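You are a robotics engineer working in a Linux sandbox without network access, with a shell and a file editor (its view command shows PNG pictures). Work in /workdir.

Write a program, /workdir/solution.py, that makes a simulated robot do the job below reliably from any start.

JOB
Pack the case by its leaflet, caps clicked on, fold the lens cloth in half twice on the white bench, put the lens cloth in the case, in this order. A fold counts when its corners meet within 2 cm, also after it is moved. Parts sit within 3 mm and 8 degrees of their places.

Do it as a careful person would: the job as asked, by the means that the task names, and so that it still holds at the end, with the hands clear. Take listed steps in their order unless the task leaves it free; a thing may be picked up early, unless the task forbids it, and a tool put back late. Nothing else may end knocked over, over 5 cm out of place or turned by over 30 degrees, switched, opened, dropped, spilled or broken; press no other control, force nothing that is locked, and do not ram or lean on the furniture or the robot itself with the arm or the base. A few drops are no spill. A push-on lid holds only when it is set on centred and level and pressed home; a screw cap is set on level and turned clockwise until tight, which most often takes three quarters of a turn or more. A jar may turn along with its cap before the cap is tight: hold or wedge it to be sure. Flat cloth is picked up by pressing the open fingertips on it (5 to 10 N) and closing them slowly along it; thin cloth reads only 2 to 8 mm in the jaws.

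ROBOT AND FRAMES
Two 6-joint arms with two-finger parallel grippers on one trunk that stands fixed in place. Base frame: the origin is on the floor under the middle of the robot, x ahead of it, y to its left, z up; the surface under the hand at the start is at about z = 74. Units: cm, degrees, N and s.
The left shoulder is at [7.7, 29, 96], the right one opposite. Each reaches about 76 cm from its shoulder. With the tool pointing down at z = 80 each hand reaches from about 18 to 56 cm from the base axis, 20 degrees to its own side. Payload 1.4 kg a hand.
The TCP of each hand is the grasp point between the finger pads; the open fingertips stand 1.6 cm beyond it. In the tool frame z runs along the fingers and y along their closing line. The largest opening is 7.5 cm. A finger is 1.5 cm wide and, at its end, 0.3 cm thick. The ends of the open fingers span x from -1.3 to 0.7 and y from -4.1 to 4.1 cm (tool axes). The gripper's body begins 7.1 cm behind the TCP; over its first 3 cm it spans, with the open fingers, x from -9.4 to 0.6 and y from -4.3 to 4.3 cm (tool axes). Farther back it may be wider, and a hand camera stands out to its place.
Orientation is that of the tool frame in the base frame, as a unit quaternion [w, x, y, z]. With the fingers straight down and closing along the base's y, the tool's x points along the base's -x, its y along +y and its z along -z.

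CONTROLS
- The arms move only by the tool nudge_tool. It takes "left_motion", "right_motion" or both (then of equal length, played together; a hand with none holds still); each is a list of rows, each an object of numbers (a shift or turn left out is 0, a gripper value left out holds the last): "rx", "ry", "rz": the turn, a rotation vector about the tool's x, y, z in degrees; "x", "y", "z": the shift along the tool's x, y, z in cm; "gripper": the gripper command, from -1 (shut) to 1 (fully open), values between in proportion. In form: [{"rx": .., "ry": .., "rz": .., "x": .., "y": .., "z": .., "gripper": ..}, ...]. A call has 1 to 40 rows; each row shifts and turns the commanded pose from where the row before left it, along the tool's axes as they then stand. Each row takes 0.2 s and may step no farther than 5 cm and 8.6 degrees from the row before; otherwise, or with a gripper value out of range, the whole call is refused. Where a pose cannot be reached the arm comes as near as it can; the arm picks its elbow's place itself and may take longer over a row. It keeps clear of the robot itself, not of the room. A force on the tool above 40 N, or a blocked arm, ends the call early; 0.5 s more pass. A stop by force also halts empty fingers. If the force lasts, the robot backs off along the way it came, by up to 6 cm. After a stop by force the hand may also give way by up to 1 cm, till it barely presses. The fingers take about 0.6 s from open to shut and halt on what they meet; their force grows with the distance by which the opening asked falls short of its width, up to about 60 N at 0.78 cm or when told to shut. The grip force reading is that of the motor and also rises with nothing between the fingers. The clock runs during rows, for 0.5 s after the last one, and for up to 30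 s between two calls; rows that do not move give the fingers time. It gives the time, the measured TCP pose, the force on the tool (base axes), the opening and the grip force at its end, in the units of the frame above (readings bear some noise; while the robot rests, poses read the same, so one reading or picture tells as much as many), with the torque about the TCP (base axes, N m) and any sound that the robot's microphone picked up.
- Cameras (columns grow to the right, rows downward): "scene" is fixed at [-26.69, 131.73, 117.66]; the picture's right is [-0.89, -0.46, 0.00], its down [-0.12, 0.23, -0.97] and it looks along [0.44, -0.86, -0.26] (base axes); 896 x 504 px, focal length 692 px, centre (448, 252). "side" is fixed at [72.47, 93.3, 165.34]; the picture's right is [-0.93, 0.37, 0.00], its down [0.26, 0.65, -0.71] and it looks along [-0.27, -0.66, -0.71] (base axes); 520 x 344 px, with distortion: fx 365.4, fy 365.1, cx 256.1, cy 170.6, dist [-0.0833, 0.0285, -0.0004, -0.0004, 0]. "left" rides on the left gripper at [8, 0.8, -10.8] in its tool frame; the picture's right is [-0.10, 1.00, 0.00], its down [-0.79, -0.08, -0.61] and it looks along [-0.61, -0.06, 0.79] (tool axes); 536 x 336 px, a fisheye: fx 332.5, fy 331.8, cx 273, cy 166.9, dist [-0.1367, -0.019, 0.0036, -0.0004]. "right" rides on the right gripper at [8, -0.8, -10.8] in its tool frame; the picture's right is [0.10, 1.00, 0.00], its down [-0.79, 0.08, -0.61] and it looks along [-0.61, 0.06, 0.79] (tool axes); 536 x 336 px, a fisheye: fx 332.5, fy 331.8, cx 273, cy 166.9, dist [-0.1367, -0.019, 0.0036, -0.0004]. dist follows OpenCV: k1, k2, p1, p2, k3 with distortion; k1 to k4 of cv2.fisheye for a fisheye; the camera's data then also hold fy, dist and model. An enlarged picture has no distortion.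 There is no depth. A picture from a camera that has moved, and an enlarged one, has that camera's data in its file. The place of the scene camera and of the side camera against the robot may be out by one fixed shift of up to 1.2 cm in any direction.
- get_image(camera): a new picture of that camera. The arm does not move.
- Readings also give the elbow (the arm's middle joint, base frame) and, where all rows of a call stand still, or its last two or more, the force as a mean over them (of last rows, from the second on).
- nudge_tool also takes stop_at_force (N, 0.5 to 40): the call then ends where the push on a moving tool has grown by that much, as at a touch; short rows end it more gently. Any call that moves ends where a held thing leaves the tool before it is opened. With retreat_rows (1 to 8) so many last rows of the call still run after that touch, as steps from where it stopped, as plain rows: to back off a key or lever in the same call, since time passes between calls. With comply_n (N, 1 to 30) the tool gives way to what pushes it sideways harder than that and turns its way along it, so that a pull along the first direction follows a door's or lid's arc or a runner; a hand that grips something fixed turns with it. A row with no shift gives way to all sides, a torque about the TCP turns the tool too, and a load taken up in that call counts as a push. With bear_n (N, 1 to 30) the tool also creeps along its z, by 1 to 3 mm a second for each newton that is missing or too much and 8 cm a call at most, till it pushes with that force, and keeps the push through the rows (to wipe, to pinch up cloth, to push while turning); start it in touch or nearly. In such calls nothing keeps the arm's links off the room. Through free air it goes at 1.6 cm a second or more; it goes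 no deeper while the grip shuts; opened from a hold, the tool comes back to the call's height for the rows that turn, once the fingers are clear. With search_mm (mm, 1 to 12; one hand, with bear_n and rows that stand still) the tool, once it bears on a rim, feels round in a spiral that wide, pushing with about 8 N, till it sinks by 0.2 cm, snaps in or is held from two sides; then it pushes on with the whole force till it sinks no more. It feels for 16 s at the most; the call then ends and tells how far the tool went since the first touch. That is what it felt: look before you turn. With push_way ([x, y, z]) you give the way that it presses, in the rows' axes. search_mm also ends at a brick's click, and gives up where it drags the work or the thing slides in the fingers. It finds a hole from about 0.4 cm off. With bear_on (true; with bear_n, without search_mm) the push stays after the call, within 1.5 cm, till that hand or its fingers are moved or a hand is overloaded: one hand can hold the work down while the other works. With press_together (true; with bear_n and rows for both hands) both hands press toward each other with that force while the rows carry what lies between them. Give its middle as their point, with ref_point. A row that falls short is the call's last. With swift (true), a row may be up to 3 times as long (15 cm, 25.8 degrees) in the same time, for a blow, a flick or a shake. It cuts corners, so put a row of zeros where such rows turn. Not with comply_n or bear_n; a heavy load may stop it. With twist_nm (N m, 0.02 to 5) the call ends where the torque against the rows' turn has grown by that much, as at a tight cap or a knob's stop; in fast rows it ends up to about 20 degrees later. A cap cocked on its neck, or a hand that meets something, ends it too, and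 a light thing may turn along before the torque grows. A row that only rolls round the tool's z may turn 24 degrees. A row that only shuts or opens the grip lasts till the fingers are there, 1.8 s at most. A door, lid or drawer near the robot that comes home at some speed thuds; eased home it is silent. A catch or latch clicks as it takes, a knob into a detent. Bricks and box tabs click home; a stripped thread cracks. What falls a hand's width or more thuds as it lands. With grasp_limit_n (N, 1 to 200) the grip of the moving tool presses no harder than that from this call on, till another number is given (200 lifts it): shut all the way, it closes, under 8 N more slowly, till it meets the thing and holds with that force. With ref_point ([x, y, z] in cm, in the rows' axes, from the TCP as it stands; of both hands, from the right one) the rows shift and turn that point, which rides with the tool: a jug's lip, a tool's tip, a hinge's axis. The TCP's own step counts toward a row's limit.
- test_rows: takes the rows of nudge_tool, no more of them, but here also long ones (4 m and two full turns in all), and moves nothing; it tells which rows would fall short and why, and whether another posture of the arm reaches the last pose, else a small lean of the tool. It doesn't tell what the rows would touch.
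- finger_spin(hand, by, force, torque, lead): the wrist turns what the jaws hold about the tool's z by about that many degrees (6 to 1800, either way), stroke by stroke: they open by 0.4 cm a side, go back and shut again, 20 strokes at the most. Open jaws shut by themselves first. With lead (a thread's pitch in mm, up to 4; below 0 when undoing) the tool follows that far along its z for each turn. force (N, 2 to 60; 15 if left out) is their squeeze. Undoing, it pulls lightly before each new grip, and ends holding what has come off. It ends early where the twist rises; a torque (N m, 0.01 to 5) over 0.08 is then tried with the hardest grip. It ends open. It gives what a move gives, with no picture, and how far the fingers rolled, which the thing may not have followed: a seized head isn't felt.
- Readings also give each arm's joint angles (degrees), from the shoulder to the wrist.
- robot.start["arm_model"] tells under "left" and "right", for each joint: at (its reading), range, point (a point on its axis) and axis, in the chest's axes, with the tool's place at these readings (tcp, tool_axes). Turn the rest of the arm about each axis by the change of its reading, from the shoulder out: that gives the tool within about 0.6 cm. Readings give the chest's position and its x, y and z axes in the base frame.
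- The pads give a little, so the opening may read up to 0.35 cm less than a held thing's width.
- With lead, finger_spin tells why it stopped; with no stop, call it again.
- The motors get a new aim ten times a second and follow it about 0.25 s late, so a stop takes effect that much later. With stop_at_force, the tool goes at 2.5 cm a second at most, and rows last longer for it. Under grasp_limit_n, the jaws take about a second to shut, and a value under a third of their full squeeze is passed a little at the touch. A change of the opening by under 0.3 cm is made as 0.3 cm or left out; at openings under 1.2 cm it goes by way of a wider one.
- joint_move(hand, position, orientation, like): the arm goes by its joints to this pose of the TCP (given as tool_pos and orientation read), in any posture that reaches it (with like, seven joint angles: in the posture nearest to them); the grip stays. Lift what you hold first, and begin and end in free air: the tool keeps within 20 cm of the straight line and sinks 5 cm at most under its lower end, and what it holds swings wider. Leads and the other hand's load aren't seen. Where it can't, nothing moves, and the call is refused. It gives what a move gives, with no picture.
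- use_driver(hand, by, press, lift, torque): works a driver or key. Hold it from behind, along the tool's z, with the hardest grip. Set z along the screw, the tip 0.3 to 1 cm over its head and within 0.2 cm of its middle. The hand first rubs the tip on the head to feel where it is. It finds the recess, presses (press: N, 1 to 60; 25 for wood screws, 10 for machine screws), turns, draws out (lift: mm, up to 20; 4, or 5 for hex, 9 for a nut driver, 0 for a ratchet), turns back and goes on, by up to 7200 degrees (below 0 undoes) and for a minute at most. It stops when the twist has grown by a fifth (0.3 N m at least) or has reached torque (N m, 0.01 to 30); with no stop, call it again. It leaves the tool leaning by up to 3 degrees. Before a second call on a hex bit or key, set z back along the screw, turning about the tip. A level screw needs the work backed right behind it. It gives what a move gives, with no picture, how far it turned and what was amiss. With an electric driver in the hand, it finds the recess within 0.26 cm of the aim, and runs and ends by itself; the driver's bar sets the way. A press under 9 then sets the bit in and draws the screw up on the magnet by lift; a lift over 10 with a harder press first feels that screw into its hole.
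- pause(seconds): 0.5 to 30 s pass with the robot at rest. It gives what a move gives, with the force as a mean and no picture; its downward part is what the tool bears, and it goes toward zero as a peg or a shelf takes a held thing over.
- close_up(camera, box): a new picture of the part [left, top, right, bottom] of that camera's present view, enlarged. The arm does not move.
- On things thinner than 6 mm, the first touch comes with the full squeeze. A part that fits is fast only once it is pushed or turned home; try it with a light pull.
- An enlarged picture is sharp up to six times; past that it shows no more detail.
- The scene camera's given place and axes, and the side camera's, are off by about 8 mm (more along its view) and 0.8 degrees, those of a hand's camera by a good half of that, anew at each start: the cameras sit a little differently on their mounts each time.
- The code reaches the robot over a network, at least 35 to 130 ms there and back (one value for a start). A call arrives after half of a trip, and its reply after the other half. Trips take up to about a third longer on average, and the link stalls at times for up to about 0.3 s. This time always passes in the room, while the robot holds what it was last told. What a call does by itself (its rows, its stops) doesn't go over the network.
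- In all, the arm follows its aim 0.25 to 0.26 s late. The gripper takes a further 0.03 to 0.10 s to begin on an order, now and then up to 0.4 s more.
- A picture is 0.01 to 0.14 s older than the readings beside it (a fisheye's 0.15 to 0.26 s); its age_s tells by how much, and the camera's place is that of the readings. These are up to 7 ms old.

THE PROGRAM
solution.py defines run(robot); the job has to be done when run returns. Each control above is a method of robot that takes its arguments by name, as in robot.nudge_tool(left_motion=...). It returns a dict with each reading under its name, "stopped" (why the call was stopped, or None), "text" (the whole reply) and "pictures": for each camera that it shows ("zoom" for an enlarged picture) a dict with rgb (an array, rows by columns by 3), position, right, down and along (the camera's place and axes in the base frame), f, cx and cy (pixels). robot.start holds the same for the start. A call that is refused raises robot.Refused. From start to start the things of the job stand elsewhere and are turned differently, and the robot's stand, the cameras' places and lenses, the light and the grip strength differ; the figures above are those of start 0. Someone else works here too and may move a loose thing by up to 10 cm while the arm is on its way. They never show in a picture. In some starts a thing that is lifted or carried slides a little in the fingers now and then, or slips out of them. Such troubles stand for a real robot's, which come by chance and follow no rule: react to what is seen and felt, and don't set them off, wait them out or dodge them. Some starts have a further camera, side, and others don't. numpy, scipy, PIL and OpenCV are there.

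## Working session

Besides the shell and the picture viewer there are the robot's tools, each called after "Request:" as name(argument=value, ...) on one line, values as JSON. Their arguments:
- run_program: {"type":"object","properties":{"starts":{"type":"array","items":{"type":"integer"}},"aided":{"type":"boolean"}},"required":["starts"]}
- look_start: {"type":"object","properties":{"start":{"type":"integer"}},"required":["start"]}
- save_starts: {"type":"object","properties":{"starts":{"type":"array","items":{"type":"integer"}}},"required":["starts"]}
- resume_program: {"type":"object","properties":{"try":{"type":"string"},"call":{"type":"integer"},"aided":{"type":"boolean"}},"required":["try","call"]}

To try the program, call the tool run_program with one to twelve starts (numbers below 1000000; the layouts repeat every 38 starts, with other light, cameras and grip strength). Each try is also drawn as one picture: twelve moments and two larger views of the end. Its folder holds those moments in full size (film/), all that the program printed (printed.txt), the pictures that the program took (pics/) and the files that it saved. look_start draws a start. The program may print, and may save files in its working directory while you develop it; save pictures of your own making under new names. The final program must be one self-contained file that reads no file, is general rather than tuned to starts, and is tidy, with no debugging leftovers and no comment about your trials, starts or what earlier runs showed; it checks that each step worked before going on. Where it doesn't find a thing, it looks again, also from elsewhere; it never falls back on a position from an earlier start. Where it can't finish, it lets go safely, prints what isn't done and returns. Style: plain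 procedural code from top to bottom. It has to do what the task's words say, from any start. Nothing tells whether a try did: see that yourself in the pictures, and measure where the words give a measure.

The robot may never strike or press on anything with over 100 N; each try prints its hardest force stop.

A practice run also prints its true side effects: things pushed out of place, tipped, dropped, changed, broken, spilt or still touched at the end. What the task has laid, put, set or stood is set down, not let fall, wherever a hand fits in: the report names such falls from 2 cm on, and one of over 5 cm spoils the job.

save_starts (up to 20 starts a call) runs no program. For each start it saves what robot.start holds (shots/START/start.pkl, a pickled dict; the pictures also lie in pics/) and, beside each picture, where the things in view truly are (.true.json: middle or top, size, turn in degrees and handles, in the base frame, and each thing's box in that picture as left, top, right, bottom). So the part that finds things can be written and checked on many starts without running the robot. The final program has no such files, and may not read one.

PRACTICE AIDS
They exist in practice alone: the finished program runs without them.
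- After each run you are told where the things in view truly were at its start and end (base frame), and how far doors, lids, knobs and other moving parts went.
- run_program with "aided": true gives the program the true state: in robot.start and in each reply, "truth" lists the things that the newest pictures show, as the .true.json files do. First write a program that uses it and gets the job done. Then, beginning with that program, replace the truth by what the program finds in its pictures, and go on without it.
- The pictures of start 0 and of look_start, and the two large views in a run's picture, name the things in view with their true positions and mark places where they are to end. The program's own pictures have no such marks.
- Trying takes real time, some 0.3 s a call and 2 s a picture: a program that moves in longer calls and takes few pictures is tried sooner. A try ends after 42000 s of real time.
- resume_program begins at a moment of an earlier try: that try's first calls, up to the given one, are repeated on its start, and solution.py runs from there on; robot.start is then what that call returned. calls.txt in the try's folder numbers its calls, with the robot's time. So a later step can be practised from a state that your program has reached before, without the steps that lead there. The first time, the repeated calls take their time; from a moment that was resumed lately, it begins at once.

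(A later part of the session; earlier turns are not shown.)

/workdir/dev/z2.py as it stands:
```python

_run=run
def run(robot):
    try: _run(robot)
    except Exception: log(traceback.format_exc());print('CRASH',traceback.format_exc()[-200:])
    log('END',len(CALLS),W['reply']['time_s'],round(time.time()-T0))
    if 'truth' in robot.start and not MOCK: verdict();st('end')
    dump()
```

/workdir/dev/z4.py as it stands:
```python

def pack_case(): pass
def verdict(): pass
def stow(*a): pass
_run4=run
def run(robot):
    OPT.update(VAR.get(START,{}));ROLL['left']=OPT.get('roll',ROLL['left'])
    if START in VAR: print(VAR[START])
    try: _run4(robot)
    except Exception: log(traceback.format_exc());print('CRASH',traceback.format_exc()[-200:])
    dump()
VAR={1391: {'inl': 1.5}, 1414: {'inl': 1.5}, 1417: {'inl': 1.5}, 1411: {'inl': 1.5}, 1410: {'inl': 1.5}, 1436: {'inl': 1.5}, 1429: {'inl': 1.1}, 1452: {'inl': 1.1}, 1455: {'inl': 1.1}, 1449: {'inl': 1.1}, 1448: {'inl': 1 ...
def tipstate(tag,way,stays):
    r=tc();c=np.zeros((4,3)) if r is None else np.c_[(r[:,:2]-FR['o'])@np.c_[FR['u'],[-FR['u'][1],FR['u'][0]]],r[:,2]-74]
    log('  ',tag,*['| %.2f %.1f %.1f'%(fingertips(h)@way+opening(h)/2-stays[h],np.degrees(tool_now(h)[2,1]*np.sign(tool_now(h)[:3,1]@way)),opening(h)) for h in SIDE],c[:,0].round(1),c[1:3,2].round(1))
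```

```bash
cd /workdir/dev; ls; wc -l p?.py z2.py z4.py; cat b.sh; cat p9.py
```

```text
b.sh
bak1
bay.py
c0.py
cal.pkl
cl.py
cn.py
cr.py
cx.py
dbg.py
e.py
e1.py
e2.py
e3.py
e4.py
e5.py
ed.py
f1.py
fl.py
fs.py
g1.py
g2.py
gp.py
k1.py
last.sh
lay.py
lib0.py
log.txt
mk.sh
mock.py
mont.py
off.py
old1
p1.py
p2.py
p3.py
p4.py
p5.py
p6.py
p7.py
p7_v4.py
p7_v5.py
p7_v6.py
p8.py
p8_old.py
p8_sfold.py
p8_v10.py
p8_v2.py
p8_v3.py
p8_v4.py
p8_v5.py
p8_v6.py
p8_v7.py
p8_v8.py
p8_v9.py
p9.py
pa.py
pf.py
pg.py
ph.py
queue.txt
r1.py
r2.py
rt.py
rx.py
sc.py
sg.py
sh.py
sight.pkl
sight2.pkl
sq
stg.py
summ.py
sv.py
sw.py
sw2.py
t1.py
t10.py
t11.py
t12.py
t13.py
t14.py
t15.py
t16.py
t17.py
t18.py
t19.py
t2.py
t20.py
t21.py
t22.py
t23.py
t24.py
t25.py
t26.py
t27.py
t28.py
t29.py
t3.py
t30.py
t31.py
t32.py
t33.py
t34.py
t35.py
t36.py
t4.py
t40.py
t41.py
t42.py
t5.py
t50.py
t51.py
t52.py
t53.py
t6.py
t60.py
t61.py
t62.py
t63.py
t64.py
t7.py
t70.py
t71.py
t72.py
t73.py
t74.py
t75.py
t76.py
t8.py
t80.py
t81.py
t82.py
t83.py
t9.py
t90.py
t91.py
t92.py
tr.py
tv.py
un.py
v1.py
v2.py
v3.py
va2.py
var.py
vis0.py
vw.py
x1.py
x10.py
x11.py
x12.py
x13.py
x14.py
x15.py
x16.py
x17.py
x18.py
x19.py
x2.py
x20.py
x21.py
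x22.py
x23.py
x24.py
x25.py
x26.py
x27.py
x28.py
x29.py
x3.py
x30.py
x31.py
x32.py
x4.py
x40.py
x41.py
x5.py
x50.py
x51.py
x52.py
x6.py
x60.py
x7.py
x8.py
x9.py
y0.py
y1.py
y2.py
y3.py
y4.py
z1.py
z2.py
z3.py
z4.py
z5.py
zs
zv.py
   207 p1.py
   253 p2.py
   282 p3.py
   313 p4.py
    87 p5.py
   352 p6.py
   117 p7.py
   499 p8.py
    66 p9.py
    17 pa.py
    13 pf.py
    16 pg.py
    13 ph.py
     8 z2.py
    15 z4.py
  2258 total
#!/bin/bash
cd /workdir/dev; ./mk.sh p1.py p2.py p3.py p4.py p5.py p6.py p7.py p8.py p9.py dbg.py cx.py rx.py y0.py y4.py z1.py "$@"


# ---------------------------------------------------------------- the job

def let_cloth_go():
    """Lowers what the hands hold of the cloth, lets go and gets the hands out of the way."""
    holding = [hand for hand in SIDE if opening(hand) < 1.2]
    if holding:
        follow(paths_to({hand: tool_now(hand) for hand in holding},
                        {hand: shift(z=on_map(W['floor'], fingertips(hand)) + 1.5 - fingertips(hand)[2]) @ tool_now(hand)
                         for hand in holding}, 1))
        unpinch(holding, 4)
    back_off()
    park_both()


def fold_cloth():
    """Folds the cloth twice, looking at its outline before and after each step. Gives the packet's rectangle."""
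    piece = rectangle(W['cloth']) if len(W['cloth']) else (apply(W['scene']['case'], [-8, 35, 0])[:2], 90, 40, 40)
    piece, slides = rectangle(see_cloth('left', piece)[0]), 0
    side = (piece[2] + piece[3]) / 2
    for _ in range(10):
        try:
            if min(piece[2:]) > .75 * side:
                slides += 1
                if slides > 4 or not bring_near(piece):
                    note(('stage', 'FLAT', piece))
                    piece = fold_first(piece)
            elif piece[3] > .75 * side:
                note(('stage', 'STRIP', piece))
                piece = fold_second(piece)
            elif piece[2] < .75 * side:
                note(('stage', 'PACKET', piece))
                return piece
        except Trouble:
            note(('trouble',))
            let_cloth_go()
        piece = rectangle(see_cloth('left', piece)[0], piece[1])
    raise Trouble('the cloth does not get folded')


def run(robot):
    W.update({'robot': robot, 'reply': robot.start, 'heard': '', 'active': None, 'command': {}, 'open view': {},
              'scene': {}, 'lost': {}, 'missed': [], 'clicked': set(), 'adrift': set(),
              'whites': {hand: [] for hand in SIDE}})
    for key, value in (('offset', np.zeros(6)), ('drift', np.zeros(3)), ('mount', np.eye(4)), ('sag', np.zeros(6)),
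                       ('squeeze', 200)):
        W[key] = dict.fromkeys(SIDE, value)
    to_do = ['packing the case', 'folding the cloth', 'putting the cloth in the case']
    try:
        views = survey()
        W['front'], W['cloth'] = find_front(views), cloth_outline(views)[0]
        pack_case()
        to_do.pop(0)
        note(('stage', 'PACKED', None))
        W['floor'] = floor_map(1.5)
        packet = fold_cloth()
        to_do.pop(0)
        stow(packet, packet[1] + 135)
        to_do.pop(0)
        park(W['active'])
    except Trouble as trouble:
        note(('trouble',))
        print('Not done: %s, as %s.' % (', '.join(to_do) or 'parking the hand', trouble))
        with contextlib.suppress(Trouble):
            let_cloth_go() if 'floor' in W else back_off()
```

```bash
cd /workdir/dev; cat p8.py
```

```text
# ---------------------------------------------------------------- handling the cloth

TIP = shift(.7, 0, 1.6)     # the corner of the fingertips that meets the bench
INSET = 1.2                 # how far from the cloth's side the fingertips pinch
LEANS = np.array([(turn, pitch, roll) for turn in range(-36, 37, 12) for pitch in range(-15, 46, 10)
                  for roll in range(-45, 61, 15)], float)
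UPRIGHT = LEANS[(LEANS[:, 2] == 0) & (LEANS[:, 1] > 0)]
# First fold: how far past the middle each hand pinches, and its roll in laying down.
PAST, ROLL = {'left': .35, 'right': -.2}, {'left': 15, 'right': 45}
GIRTH = np.array([8, 8, 8, 8, 6, 5, 4.5, 4.5, 4.5, 4.5])    # radii of an arm, from the shoulder to the hand
OPT = dict(tilt=4.5, lead=1.3, out=.9, hook=3.2, side=.6, ease=1.5, easew=1.25, endz=.8, inl=1.1, dip=2.7, nip=1.4, tuck=1.4, reopen=1)
LOOSE, STRICT = (25, 50, 45), (10, 30, 12)      # leeways of a lean
NO_WAY = 50                 # the cost of what cannot be done
# Ways of the fingertips: distance to the side on which the cloth comes to lie, and height.
HOVER = np.array([(0, 0), (0, 7)])
LAY = np.array([(20, 14.5), (19, 12.2), (14, 10.3), (9, 7), (5, 3.5), (0, 1.2)])
GAPE = 4.7                  # opening of the fingers before they scoop
SWING = .8                  # degrees by which the line of the hands turns for each cm of laying down
PULLS = (13, 17)            # how far the strip may be drawn in as its near end is lifted


def leaning(points, yaw, leans):
    """Tool poses with the fingertips at the points, for each lean (turn, pitch and roll) from the yaw."""
    turn, pitch, roll = np.reshape(leans, (-1, 3)).T
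    R = Rotation.from_euler('ZXY', np.c_[yaw + turn, roll, 180 - pitch], degrees=True).as_matrix()
    poses = np.tile(np.eye(4), np.shape(points)[:-1] + (len(R), 1, 1))
    poses[..., :3, :3], poses[..., :3, 3] = R, np.asarray(points)[..., None, :] - R @ TIP[:3, 3]
    return poses


def way_points(places, line, way):
    """The points of a way that ends at each of the places, coming from the left of the line."""
    xy = np.reshape(places, (-1, 1, 2)) + way[:, :1] * direction(line + 90)
    return np.dstack([xy, np.broadcast_to(BENCH + way[:, 1], xy.shape[:2])])


def lean_costs(hand, points, yaw, leans, liked=(0, 15, 0), fence=(0, np.inf), leeway=LOOSE):
    """What each lean costs at each point; much if out of reach, in the way of things, or beyond the fence.

    The fence keeps the hands apart. It is given by its bearing and its distance from the fingertips.
    """
    hull = hand_points(5)[::2] - TIP[:3, 3]
    cloud = hull[hull[:, 2] < -3] @ leaning(np.zeros(3), yaw, leans)[:, :3, :3].transpose(0, 2, 1)
    room = joint_room(hand, leaning(points, yaw, leans))
    free = (room > -8) & ((cloud[..., :2] @ direction(fence[0])).max(1) < fence[1])
    index = np.nonzero(free)
    cloud = points[index[:-1]][:, None] + cloud[index[-1]]
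    free[index] = (on_map(W['floor'], cloud) < cloud[..., 2] - 1).all(1)
    return (3 * np.exp(-np.maximum(room, -8) / 3) + NO_WAY * (room < 0) + 9 * NO_WAY * ~free
            + (((leans - liked) / leeway) ** 2).sum(1))


def line_ends(middles, line, span):
    """Place, yaw and fence of each hand on a line: far apart both face along it, close together they face each other."""
    left, right = (middles + s * span / 2 * direction(line) for s in (1, -1))
    if span > 20:
        return {'right': (right, line, (line, 7.5)), 'left': (left, line, (line + 180, span - 9))}
    return {'right': (right, line, (line, 3.5)), 'left': (left, line + 180, (line + 180, 3.5))}


def skeleton(hand, poses):
    """Middles of balls, with the radii in GIRTH, that fill the arm at each of the poses."""
    q = np.radians(joints_for(hand, poses))
    out = np.c_[direction(-SIDE[hand] * np.degrees(q[:, 0])), np.zeros(len(q))]
    angles = np.c_[q[:, 1], q[:, 1] + q[:, 2] - np.pi / 2, q[:, 1] + q[:, 2]][:, [0, 0, 0, 1, 2, 2, 2, 2], None]
    links = np.array([8.8, 8.8, 8.8, 6, 6.1, 6.1, 6.1, 6.1])[:, None] * (np.sin(angles) * out[:, None] + np.cos(angles) * [0, 0, 1])
    arm = [6, 30 * SIDE[hand], 96] + 2 * out[:, None] + np.cumsum(links, 1)
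    return np.hstack([arm, placed_points(poses, np.array([(-4.4, 0, -16.6), (-4.4, 0, -11)]))])


def lean_pair(point, line, span, liked, leeway=LOOSE):
    """The cost and the poses of the best leans for both hands around a point, with the arms clear of each other."""
    costs, poses, balls = [], [], []
    for hand, (place, yaw, fence) in line_ends(point[:2], line, span).items():
        cost = lean_costs(hand, np.r_[place, point[2]][None], yaw, LEANS, liked[hand], fence, leeway)[0]
        good = cost.argsort()[:60]
        costs.append(cost[good])
        poses.append(leaning(np.r_[place, point[2]], yaw, LEANS[good]))
        balls.append(skeleton(hand, poses[-1]))
    gaps = (norm(balls[0][:, None, :, None] - balls[1][:, None]) - GIRTH[:, None] - GIRTH).min((2, 3))
    cost = costs[0][:, None] + costs[1] + np.exp(np.minimum(4 - gaps, 6))
    i, j = np.unravel_index(cost.argmin(), cost.shape)
    note(('gap', gaps[i, j]))
    return cost[i, j], {'right': poses[0][i], 'left': poses[1][j]}


def both_cost(middles, line, span, way):
    """For each middle the cost of having both hands upright on the line, at the heights of the way."""
    return sum(lean_costs(hand, way_points(places, line, way), yaw, UPRIGHT, fence=fence).mean(1).min(-1)
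               for hand, (places, yaw, fence) in line_ends(middles, line, span).items())


def lay_cost(end, line, span):
    """The cost of drawing the hanging cloth down till the fingertips are around the end."""
    liked, way = {hand: (0, 20, ROLL[hand]) for hand in SIDE}, LAY[[0, 3, -1]]
    return np.mean([lean_pair(point, line + SWING * aside, span, liked, LOOSE if aside else STRICT)[0]
                    for point, aside in zip(way_points(end, line, way)[0], way[:, 0])])


def flip_costs(middles, line, width, length, pull):
    """For each middle of a strip, the cost of laying its near end on its far end."""
    ahead, span = direction(line - 90), width - 2.2
    starts = middles - (length / 2 - 3) * ahead
    room = (middles - pull * ahead)[:, 0] - abs(ahead[1]) * width / 2 - W['front']
    return (both_cost(starts - ahead, line, span, HOVER) + both_cost(starts - (pull - 8) * ahead, line, span, np.array([(0, 13)]))
            + both_cost(starts + (length - 1 - pull) * ahead, line, span, HOVER) + room / 15 + NO_WAY * (room < 2) + (pull - 13) / 2)


def free_places(line, width, length, step=2.0):
    """Middles at which such a rectangle lies on the bench, clear of all things."""
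    middles = grid_points(np.arange(W['front'] + 6, 62, step), np.arange(-40, 40, step))[:, :2]
    ground = spots((middles[:, None], line, width, length), *grid_points(*[np.linspace(-1, 1, 15)] * 2).T[:2])
    return middles[((on_map(W['floor'], ground) == BENCH) & (ground[..., 0] > W['front'])).all(1)]


def cheapest(options, what):
    """The rest of the option whose first entry, its cost, is the lowest."""
    best = min(options, key=lambda option: option[0], default=[np.inf])
    note(('cost', what, round(best[0], 1)))
    if best[0] > NO_WAY / 3:
        raise Trouble('there is no way to ' + what)
    return best[1:]


def fingertips(hand):
    return (tool_now(hand) @ TIP)[:3, 3]


def set_all_fingers(hands, widths):
    return send({hand: [joints_for(hand, W['command'][hand])] * len(widths) for hand in hands}, widths)


def bear_down(hand, force):
    for _ in range(3):
        height = fingertips(hand)[2]
        press(hand, TIP, force)
        if height - fingertips(hand)[2] < .6:
            break


def land(hand, down, width, force):
    """Presses the open fingertips on the cloth at the pose."""
    glide(hand, shift(z=.8) @ down, 1.5, width)
    settle(hand, shift(z=.8) @ down, within=(.15, .15, .4, .7, .7, 3))
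    glide(hand, shift(z=-.2) @ down, .4)
    bear_down(hand, force)


def pinch(hands, width, sweep=(0, 0)):
    """Closes the fingers along the cloth on which they press; gives the hands that have not got it.

    With a sweep the hands move that way meanwhile, so that the finger on that side stays where it is.
    The press is eased before the fingers shut, or cloth would jam under them.
    """
    W['squeeze'].update(dict.fromkeys(hands, 200))
    widths = np.arange(width, OPT['easew'], -.35)
    steps = np.outer((width - widths) / 2 + OPT['lead'], sweep)
    send({hand: [joints_for(hand, shift(*step) @ W['command'][hand]) for step in steps] for hand in hands}, widths)
    for hand in hands:
        press(hand, TIP, OPT['ease'])
    if not set_all_fingers(hands, [0, 0]):
        set_all_fingers(hands, [0, 0])
    for hand in hands:
        press(hand, TIP, 0)
    return [hand for hand in hands if opening(hand) < .08]


def scoop(downs, inward):
    """Gathers all layers at an edge of the cloth: one finger sweeps in over the bench while the other stays on the cloth."""
    for hand, down in downs.items():
        tip = (down @ TIP)[:3, 3]
        land(hand, pose(rot(OPT['tilt'] * np.r_[inward[1], -inward[0], 0]), tip) @ shift(*-tip) @ down, GAPE, 6)
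    note('landed2')
    return pinch(downs, GAPE, inward)


def glide_all(ends):
    follow(paths_to({hand: tool_now(hand) for hand in ends}, ends, 1))


def lift(hands, height):
    glide_all({hand: shift(z=height) @ tool_now(hand) for hand in hands})


def unpinch(hands, width):
    """Opens the fingers and lifts them off."""
    widths = np.minimum(np.arange(1.3, width + 1, .6), width)
    follow({hand: [tool_now(hand)] * len(widths) for hand in hands}, widths)
    lift(hands, 6)


def slide(piece, goal, goal_line):
    """Draws the flat cloth over the bench under both fingertips, till its middle lies at the goal."""
    middle, line, width, length = piece
    steps = np.linspace(0, 1, 3 + int(max(norm(goal - middle), abs(goal_line - line) / 3) / 1.5))
    frames = np.array([pose(rot([0, 0, line - 90 + k * (goal_line - line)]), [*(middle + k * (goal - middle)), BENCH])
                       for k in steps])
    options = []
    for x, y, _ in grid_points(np.array([-1, 0, 1]) * (length / 2 - 5), np.array([-1, 0, 1]) * (width / 2 - 5.5)):
        way = apply(frames[-1], [x, y, 0]) - apply(frames[0], [x, y, 0])
        lead = unit(way) @ (apply(frames[0], [x, y, 0]) - frames[0][:3, 3])
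        for hand in SIDE:
            for yaw in range(-180, 180, 30):
                for pitch in (5, 20, 35):
                    poses = frames @ tool([x, y, 0], yaw, pitch) @ inv(TIP)
                    room, cloud = joint_room(hand, poses).min(), placed_points(poses, hand_points(6)[::2])
                    if room > 2 and (on_map(W['floor'], cloud) < cloud[..., 2] + 1).all():
                        options.append((-norm(way) - lead + pitch / 10 + 20 / room, hand, poses))
    hand, poses = cheapest(options, 'slide the cloth into reach')
    use(hand)
    travel(hand, shift(z=2) @ poses[0], 6)
    settle(hand, shift(z=.6) @ poses[0], within=(.5, .5, .4, .6, .6, 5))
    follow({hand: [poses[0]] * 8 + list(poses)}, bear_n=3)
    lag = (poses[-1] @ TIP)[:2, 3] - fingertips(hand)[:2]       # the soft wrist stays behind by about as much each time
    follow({hand: path_to(tool_now(hand), shift(*lag) @ poses[-1], least=8)}, bear_n=3)
    glide(hand, shift(z=4) @ tool_now(hand), 1.5)


def bring_near(piece):
    """Slides the flat cloth to where both hands reach the ends of its midline; tells whether that was needed."""
    middle, line, width, length = piece
    now, options = both_cost(middle, line, width - 2 * INSET, HOVER)[0], []
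    for goal_line in range(70, 111, 10):
        middles = free_places(goal_line, width - 1, length - 1, 1.5)
        cost = both_cost(middles, goal_line, width - 2 * INSET, HOVER) + norm(middles - middle) / 40
        options += [(c + abs(goal_line - line) / 100, m, goal_line) for c, m in zip(cost, middles)]
    goal, goal_line = cheapest(options + [(now - .8, middle, line)], 'reach the cloth with both hands')
    if goal is not middle:
        slide(piece, goal, goal_line)
    return goal is not middle


# ---------------------------------------------------------------- folding

def pose_to_see(hand, down, places):
    """The pose nearest to a hover over down at which the hand's camera shows most of the ground around the places."""
    view, wrist = W['open view'][hand], shift(-4.4, 0, -24)
    around = np.vstack([grid_points([x - 1.6, x + 1.6], [y - 1.6, y + 1.6]) for x, y in places])
    options = []
    for tilt, height, _ in grid_points(np.arange(0, 36, 5), np.arange(7, 20)):
        T = shift(z=height) @ down @ wrist @ twist([0, 0, 0, 0, tilt, 0]) @ inv(wrist)
        cloud = apply(T, hand_points(4))
        if (T @ TIP)[2, 3] > BENCH + 5.5 and (cloud[:, 2] > on_map(W['floor'], cloud) + 1.5).all():
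            hidden = ~usable(view, project(view, apply(view['tool'] @ inv(T), around)))
            options.append((hidden.sum() + tilt / 25 + height / 15 + np.maximum(1 - joint_room(hand, T), 0), T))
    return cheapest(options, 'look at the cloth')[0]


def upright_lean(hand, place, yaw, fence):
    return UPRIGHT[lean_costs(hand, way_points(place, 0, HOVER), yaw, UPRIGHT, fence=fence)[0].sum(0).argmin()]


def view_from_above(hand, down, places):
    """Takes a picture of the places and then hovers over the pose."""
    travel(hand, pose_to_see(hand, down, places), 4)
    view = look(hand)
    glide(hand, shift(z=4) @ down)
    return view


def aim_between(hand, down, piece):
    """Moves the pose for a pinch at the hand's side of the flat cloth till it is midway between the two corners."""
    line, place, out = piece[1], (down @ TIP)[:2, 3], direction(piece[1]) * SIDE[hand]
    corners, ahead = spots(piece, [1, -1], SIDE[hand]), direction(line - 90)
    view = view_from_above(hand, down, corners)
    seen = [see_corner(view, corner, bearing(corner - piece[0])) for corner in corners]
    edge = see_edge(view, place + INSET * out - 2.5 * ahead, 5 * ahead, -out)
    moved = [ahead @ (found - corner) for found, corner in zip(seen, corners) if found is not None]
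    note(('aim', hand, *seen, edge))
    if edge is None and not moved:
        raise Trouble('the cloth is not where it was')
    return shift(*((np.mean(moved) if moved else 0) + PAST[hand]) * ahead - (edge or 0) * out) @ down


def move_line(point, line, span, liked, leeway=LOOSE, width=None):
    """Brings the fingertips of both hands together onto a line around a point; with a width they open on the way."""
    left, right = fingertips('left'), fingertips('right')
    start, start_line, ways = (left + right) / 2, bearing(left - right), {hand: [tool_now(hand)] for hand in SIDE}
    for k in np.linspace(0, 1, 2 + int(max(norm(point - start) / 6, abs(line - start_line) / 15)))[1:]:
        cost, poses = lean_pair(start + k * (point - start), start_line + k * (line - start_line), span, liked, leeway)
        note(('pair', cost))
        for hand, way in paths_to({hand: way[-1] for hand, way in ways.items()}, poses, .4 if width else 1.5, 4).items():
            ways[hand] += way
    widths = width and np.minimum(opening('left') + .7 * np.arange(2, len(ways['left']) + 1), width)
    if not follow({hand: way[1:] for hand, way in ways.items()}, widths) or min(map(opening, SIDE)) < .06:
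        raise Trouble('the cloth slipped from the fingers')
    return poses


def plan_strip(piece):
    """Where the fingertips end the first fold, and on what line, so that both hands reach the strip for the second."""
    middle, line, width, length = piece
    span, options = width - 2 * INSET, []
    for goal_line in range(-20, 31, 10):
        middles, left = free_places(goal_line, width + 3, length / 2 + 3, 1.5), direction(goal_line + 90)
        ends = middles - (length / 4 - 2.3) * left
        cost = np.min([sum(flip_costs(middles + astray * left, goal_line + 90, length / 2, width, pull) for astray in (0, 2.5)) / 2
                       for pull in PULLS], 0) + norm(middles - middle) / 100
        for i in (cost + both_cost(ends, goal_line, span, LAY[-1:]) / 10).argsort()[:12]:
            options.append((cost[i] + lay_cost(ends[i], goal_line, span) + abs(goal_line) / 100, ends[i], goal_line))
    return cheapest(options, 'lay down the folded cloth')


def fold_first(piece):
    """Lifts the cloth by both ends of its midline, so that the halves hang together, and draws it down as a strip."""
    middle, line, width, length = piece
    W['floor'] = floor_map(1.7)
    goal, goal_line = plan_strip(piece)
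    W['floor'] = floor_map(.8)
    leans, downs = {}, {}
    park('left')
    for hand, (place, yaw, fence) in line_ends(middle, line, width - 2 * INSET).items():
        leans[hand] = upright_lean(hand, place, yaw, fence)
        downs[hand] = aim_between(hand, leaning(np.r_[place, BENCH], yaw, leans[hand])[0], piece)
    note(('fold', goal, goal_line, *leans.values()))
    empty = list(downs)
    for gape in (4.2, 4.6, 5.2):
        for hand in empty:
            land(hand, downs[hand], gape, 8)
        pinch(empty, gape)
        lift(empty, 1.5)
        empty = [hand for hand in SIDE if opening(hand) < .08]
        if not empty:
            break
        note(('aim', 'again', empty))
        lift(empty, 2)
    else:
        raise Trouble('the hands did not get the cloth')
    note('pinched')
    left, right = fingertips('left'), fingertips('right')
    span, rolled = norm(left - right) - .3, {hand: (0, leans[hand][1], ROLL[hand]) for hand in SIDE}
    lift(SIDE, 2)
    move_line((left + right) / 2 + [0, 0, 15.5], bearing(left - right), span, leans)
    for k, point in enumerate(way_points(goal, goal_line, LAY)[0]):
        move_line(point, goal_line + SWING * LAY[k, 0], span, *((leans,) if k < 1 else (rolled,) if k < 4 else (rolled, STRICT)))
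    unpinch(SIDE, 3.5)
    note('rel')
    park_both()
    return goal + (length / 4 - 2.3) * direction(goal_line + 90), goal_line + 90, length / 2, width


def scoop_end(piece):
    """Scoops up both layers of the strip's near end. Gives the leans, and how far from the side the left hand holds."""
    _, line, width, _ = piece
    axes, inl = direction(line + np.array([-90, 0])), OPT['inl']
    ends = line_ends(spots(piece, -1, 0) + [GAPE / 2 - OPT['out'], (1.1 - inl) / 2] @ axes, line, width - 1.1 - inl)
    leans, corners, empty = {hand: upright_lean(hand, *end) for hand, end in ends.items()}, {}, list(ends)
    park('left')
    for _ in range(4):
        downs = {}
        for hand in empty:
            corner, down = spots(piece, -1, SIDE[hand]), leaning(np.r_[ends[hand][0], BENCH], ends[hand][1], leans[hand])[0]
            seen = see_corner(view_from_above(hand, down, [corner]), corner, line + 90 - 45 * SIDE[hand])
            note(('aim', hand, corner, seen))
            corners[hand] = corner if seen is None else seen
            downs[hand] = shift(*corners[hand] - corner) @ down
        empty = scoop(downs, axes[0]) + ['left'] * (opening('left') > .6)      # or cloth is jammed across the fingers
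        note('shut2')
        if not empty:
            inset, holds = (corners['left'] - fingertips('left')[:2]) @ axes[1], {hand: tool_now(hand) for hand in SIDE}
            glide_all({hand: shift(*.9 * axes[0], 4) @ T for hand, T in holds.items()})
            left_behind = cloth_share(look('left'), corners['left'] + [1.2, -1.5] @ axes, .8)
            note(('aim', 'behind', round(left_behind, 2)))
            note('lifted2')
            empty = [hand for hand in SIDE if opening(hand) < .08 or hand == 'left' and left_behind > .4]
            if not empty:
                return leans, inset
            glide_all({hand: shift(*-axes[0] * (hand in empty), .5) @ T for hand, T in holds.items()})
        unpinch(empty, 3)
    raise Trouble('the hands do not get both layers of the cloth')


def fold_second(piece):
    """Lays the strip's near end on its far end and strokes it flat."""
    middle, line, width, length = piece
    axes = direction(line + np.array([-90, 0]))
    pull = cheapest([(flip_costs(middle[None], line, width, length, pull)[0] / 5, pull) for pull in PULLS], 'fold the strip')[0]
    leans, inset = scoop_end(piece)
    start, across = (fingertips('left') + fingertips('right'))[:2] / 2, (fingertips('left') - fingertips('right'))[:2]
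    span, turn = norm(across) - .2, 0
    for along, z in (6.1 - pull, 13), (9.1 - pull, 10.5):
        move_line(np.r_[start + along * axes[0], BENCH + z], bearing(across), span, leans)
    note('way2')
    far = spots(piece, 1, 1) + [-pull, 1.3] @ axes
    for along, aside, z in (-5, 1.5, 5), (-2.5, 1.5, 2.7), (0, .5, 1.8), (0, 0, OPT['endz']):
        end = far + [along - OPT['hook'], aside - inset - OPT['side']] @ axes - span / 2 * direction(line + turn)
        poses = move_line(np.r_[end, BENCH + z], line + turn, span, leans, STRICT)
        seen = see_corner(look('left'), far, line - 45) if aside else None
        note(('aim', 'far', far, seen, round(inset, 1)))
        far = far if seen is None else seen
        other = see_corner(look('right'), far - width * axes[1], line - 135, height=1.2) if aside and not along else None
        turn = turn if other is None else np.clip(bearing(far - other) - line, -6, 6)
    for hand, T in poses.items():
        settle(hand, T @ TIP, TIP, (.15, .15, .3, 4, 4, 8), 4)
    note('laid2')
    for along, z in (4.4, .6), (4.4, -.4), (4.4, 2.5), (0, 2.5), (OPT['dip'] - 1.85, .9), (OPT['dip'] - 1.85, -.2):
        move_line(np.r_[end + along * axes[0], BENCH + z], line + turn, span, leans, STRICT, 3.4)
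        if along == 4.4 and z != .6: note('stroked2')
    bear_down('left', 6)
    note('borne2')
    widths = np.linspace(3.4, 3.4 - OPT['nip'], 5)
    set_fingers('left', widths[1:])
    note('nipped2')
    set_fingers('left', widths[-2::-1] if OPT['reopen'] else widths[-1:])
    press('left', TIP, 0)
    note('opened2')
    move_line(np.r_[end + (OPT['dip'] - 1.85) * axes[0], BENCH + 7], line + turn, span, leans)
    note('rel2')
    park('right')
    W['active'] = 'left'
    return far - [length / 4, width / 2] @ axes, line, width, length / 2


# ---------------------------------------------------------------- bringing the folded cloth into the case

NIP = 2.5       # how far from the closed corner the fingertips pinch
TRAIL = 10.0    # how far behind the fingertips lies the point about which the dragged cloth turns
LANE = -21.0    # the x, in the case's frame, along which it passes the case


def drag_way(place, course, reach):
    """Points of the fingertips and courses that draw the cloth along the front of the case and slantwise into the bay.

    The cloth's middle is reach behind the fingertips.
    """
    case = W['scene']['case']
    slant = direction(45)
    pivot = apply(inv(case), np.r_[place - TRAIL * direction(course), BENCH])[:2]
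    stations = [(LANE, min(pivot[1] - 8, CASE_HALF[1] + 12)), BAY_MIDDLE + LANE * slant / slant[0],
                BAY_MIDDLE - (TRAIL - reach) * slant]
    stations = stations[2 if pivot[1] - pivot[0] < BAY_MIDDLE[1] + 4 else 1 if pivot[1] < CASE_HALF[1] + 14 else 0:]
    pivots, courses = [pivot], [course - bearing(case[:, 0])]
    for station in stations:
        turn = (bearing(station - pivots[-1]) - courses[-1] + 180) % 360 - 180
        swing, run = 1 + int(abs(turn) / 9), 1 + int(norm(station - pivots[-1]) / 2)
        pivots += [pivots[-1]] * swing + list(np.linspace(pivots[-1], station, run + 1)[1:])
        courses += list(courses[-1] + turn * np.minimum(np.arange(1, swing + run + 1) / swing, 1))
    xy = np.array(pivots) + TRAIL * direction(np.array(courses))
    outside = (abs(xy) - CASE_HALF).max(1)
    heights = np.interp(outside, [4, 8], [CASE_RIM + 1.5, 1.6])
    return apply(case, np.c_[xy, heights]), np.array(courses) + bearing(case[:, 0])


def plan_drag(points, courses):
    """The hand, its pose for the pinch and its poses along as much of the way as is best done with one hold."""
    holds = []
    for hand in SIDE:
        for flip in (0, 180):
            along = np.array([lean_costs(hand, p[None], c + flip, LEANS, (0, 20, 0))[0] for p, c in zip(points, courses)])
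            take = np.array([lean_costs(hand, way_points(p[:2], 0, HOVER), c + flip, UPRIGHT, (0, 20, 0))[0].mean(0)
                             for p, c in zip(points, courses)]) + (UPRIGHT[:, 0] / 12) ** 2 + 9 * (points[:, 2:] > BENCH + 2)
            holds.append((hand, flip, along, take))
    rest = np.zeros(len(points))
    for i in range(len(points) - 2, -1, -1):
        options = [(2 + take[i].min() + np.maximum.accumulate(along[i:].min(1))[1:] + rest[i + 1:], hand, flip, along, take)
                   for hand, flip, along, take in holds]
        cost, hand, flip, along, take = min(options, key=lambda option: option[0].min())
        rest[i] = cost.min()
    cheapest([(rest[0] - 4,)], 'bring the cloth to the case')
    poses = [leaning(p, c + flip, LEANS[k])[0] for p, c, k in zip(points[:cost.argmin() + 2], courses, along.argmin(1))]
    return hand, leaning(np.r_[points[0, :2], BENCH], courses[0] + flip, UPRIGHT[take[0].argmin()])[0], poses


def stow(piece, course):
    """Draws the folded cloth by its closed corner, which points along the course, into the bay."""
    for _ in range(4):
        middle, line, width, length = piece
        reach = np.hypot(width, length) / 2 - NIP
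        place = middle + reach * direction(course)
        points, courses = drag_way(place, course, reach)
        hand, down, poses = plan_drag(points, courses)
        note(('drag', hand, place, course, heading(down), len(poses), len(points)))
        use(hand)
        travel(hand, shift(z=7) @ down, 6)
        corner = place + NIP * direction(course)
        seen = see_corner(look(hand), corner, course, 4, .7)
        down = down if seen is None else shift(*seen - corner) @ down
        land(hand, down, 6, 5)
        if pinch([hand], 6):
            raise Trouble('the hand did not get the cloth')
        note('nipped')
        way = sum((path_to(A, B, 1.5, 5) for A, B in zip([tool_now(hand)] + poses[1:], poses[1:])), [])
        for i in range(0, len(way), 12):
            if not follow({hand: way[i:i + 12]}) or opening(hand) < .08:
                raise Trouble('the cloth slipped from the fingers')
            note('dragged')
        glide(hand, shift(z=BENCH + 1.2 - fingertips(hand)[2]) @ tool_now(hand), .6)
        course = courses[len(poses) - 1]
        piece = fingertips(hand)[:2] - reach * direction(course), course + 45, width, length
        unpinch([hand], 4.5)
        note('left')
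        piece = rectangle(see_cloth(hand, piece)[0], course + 45)
        course = piece[1] - 45
        note(('aim', 'bay', apply(inv(W['scene']['case']), [*piece[0], BENCH])[:2] - BAY_MIDDLE, piece[1:]))
        if len(poses) == len(points):
            return
    raise Trouble('the cloth does not get into the bay')
```

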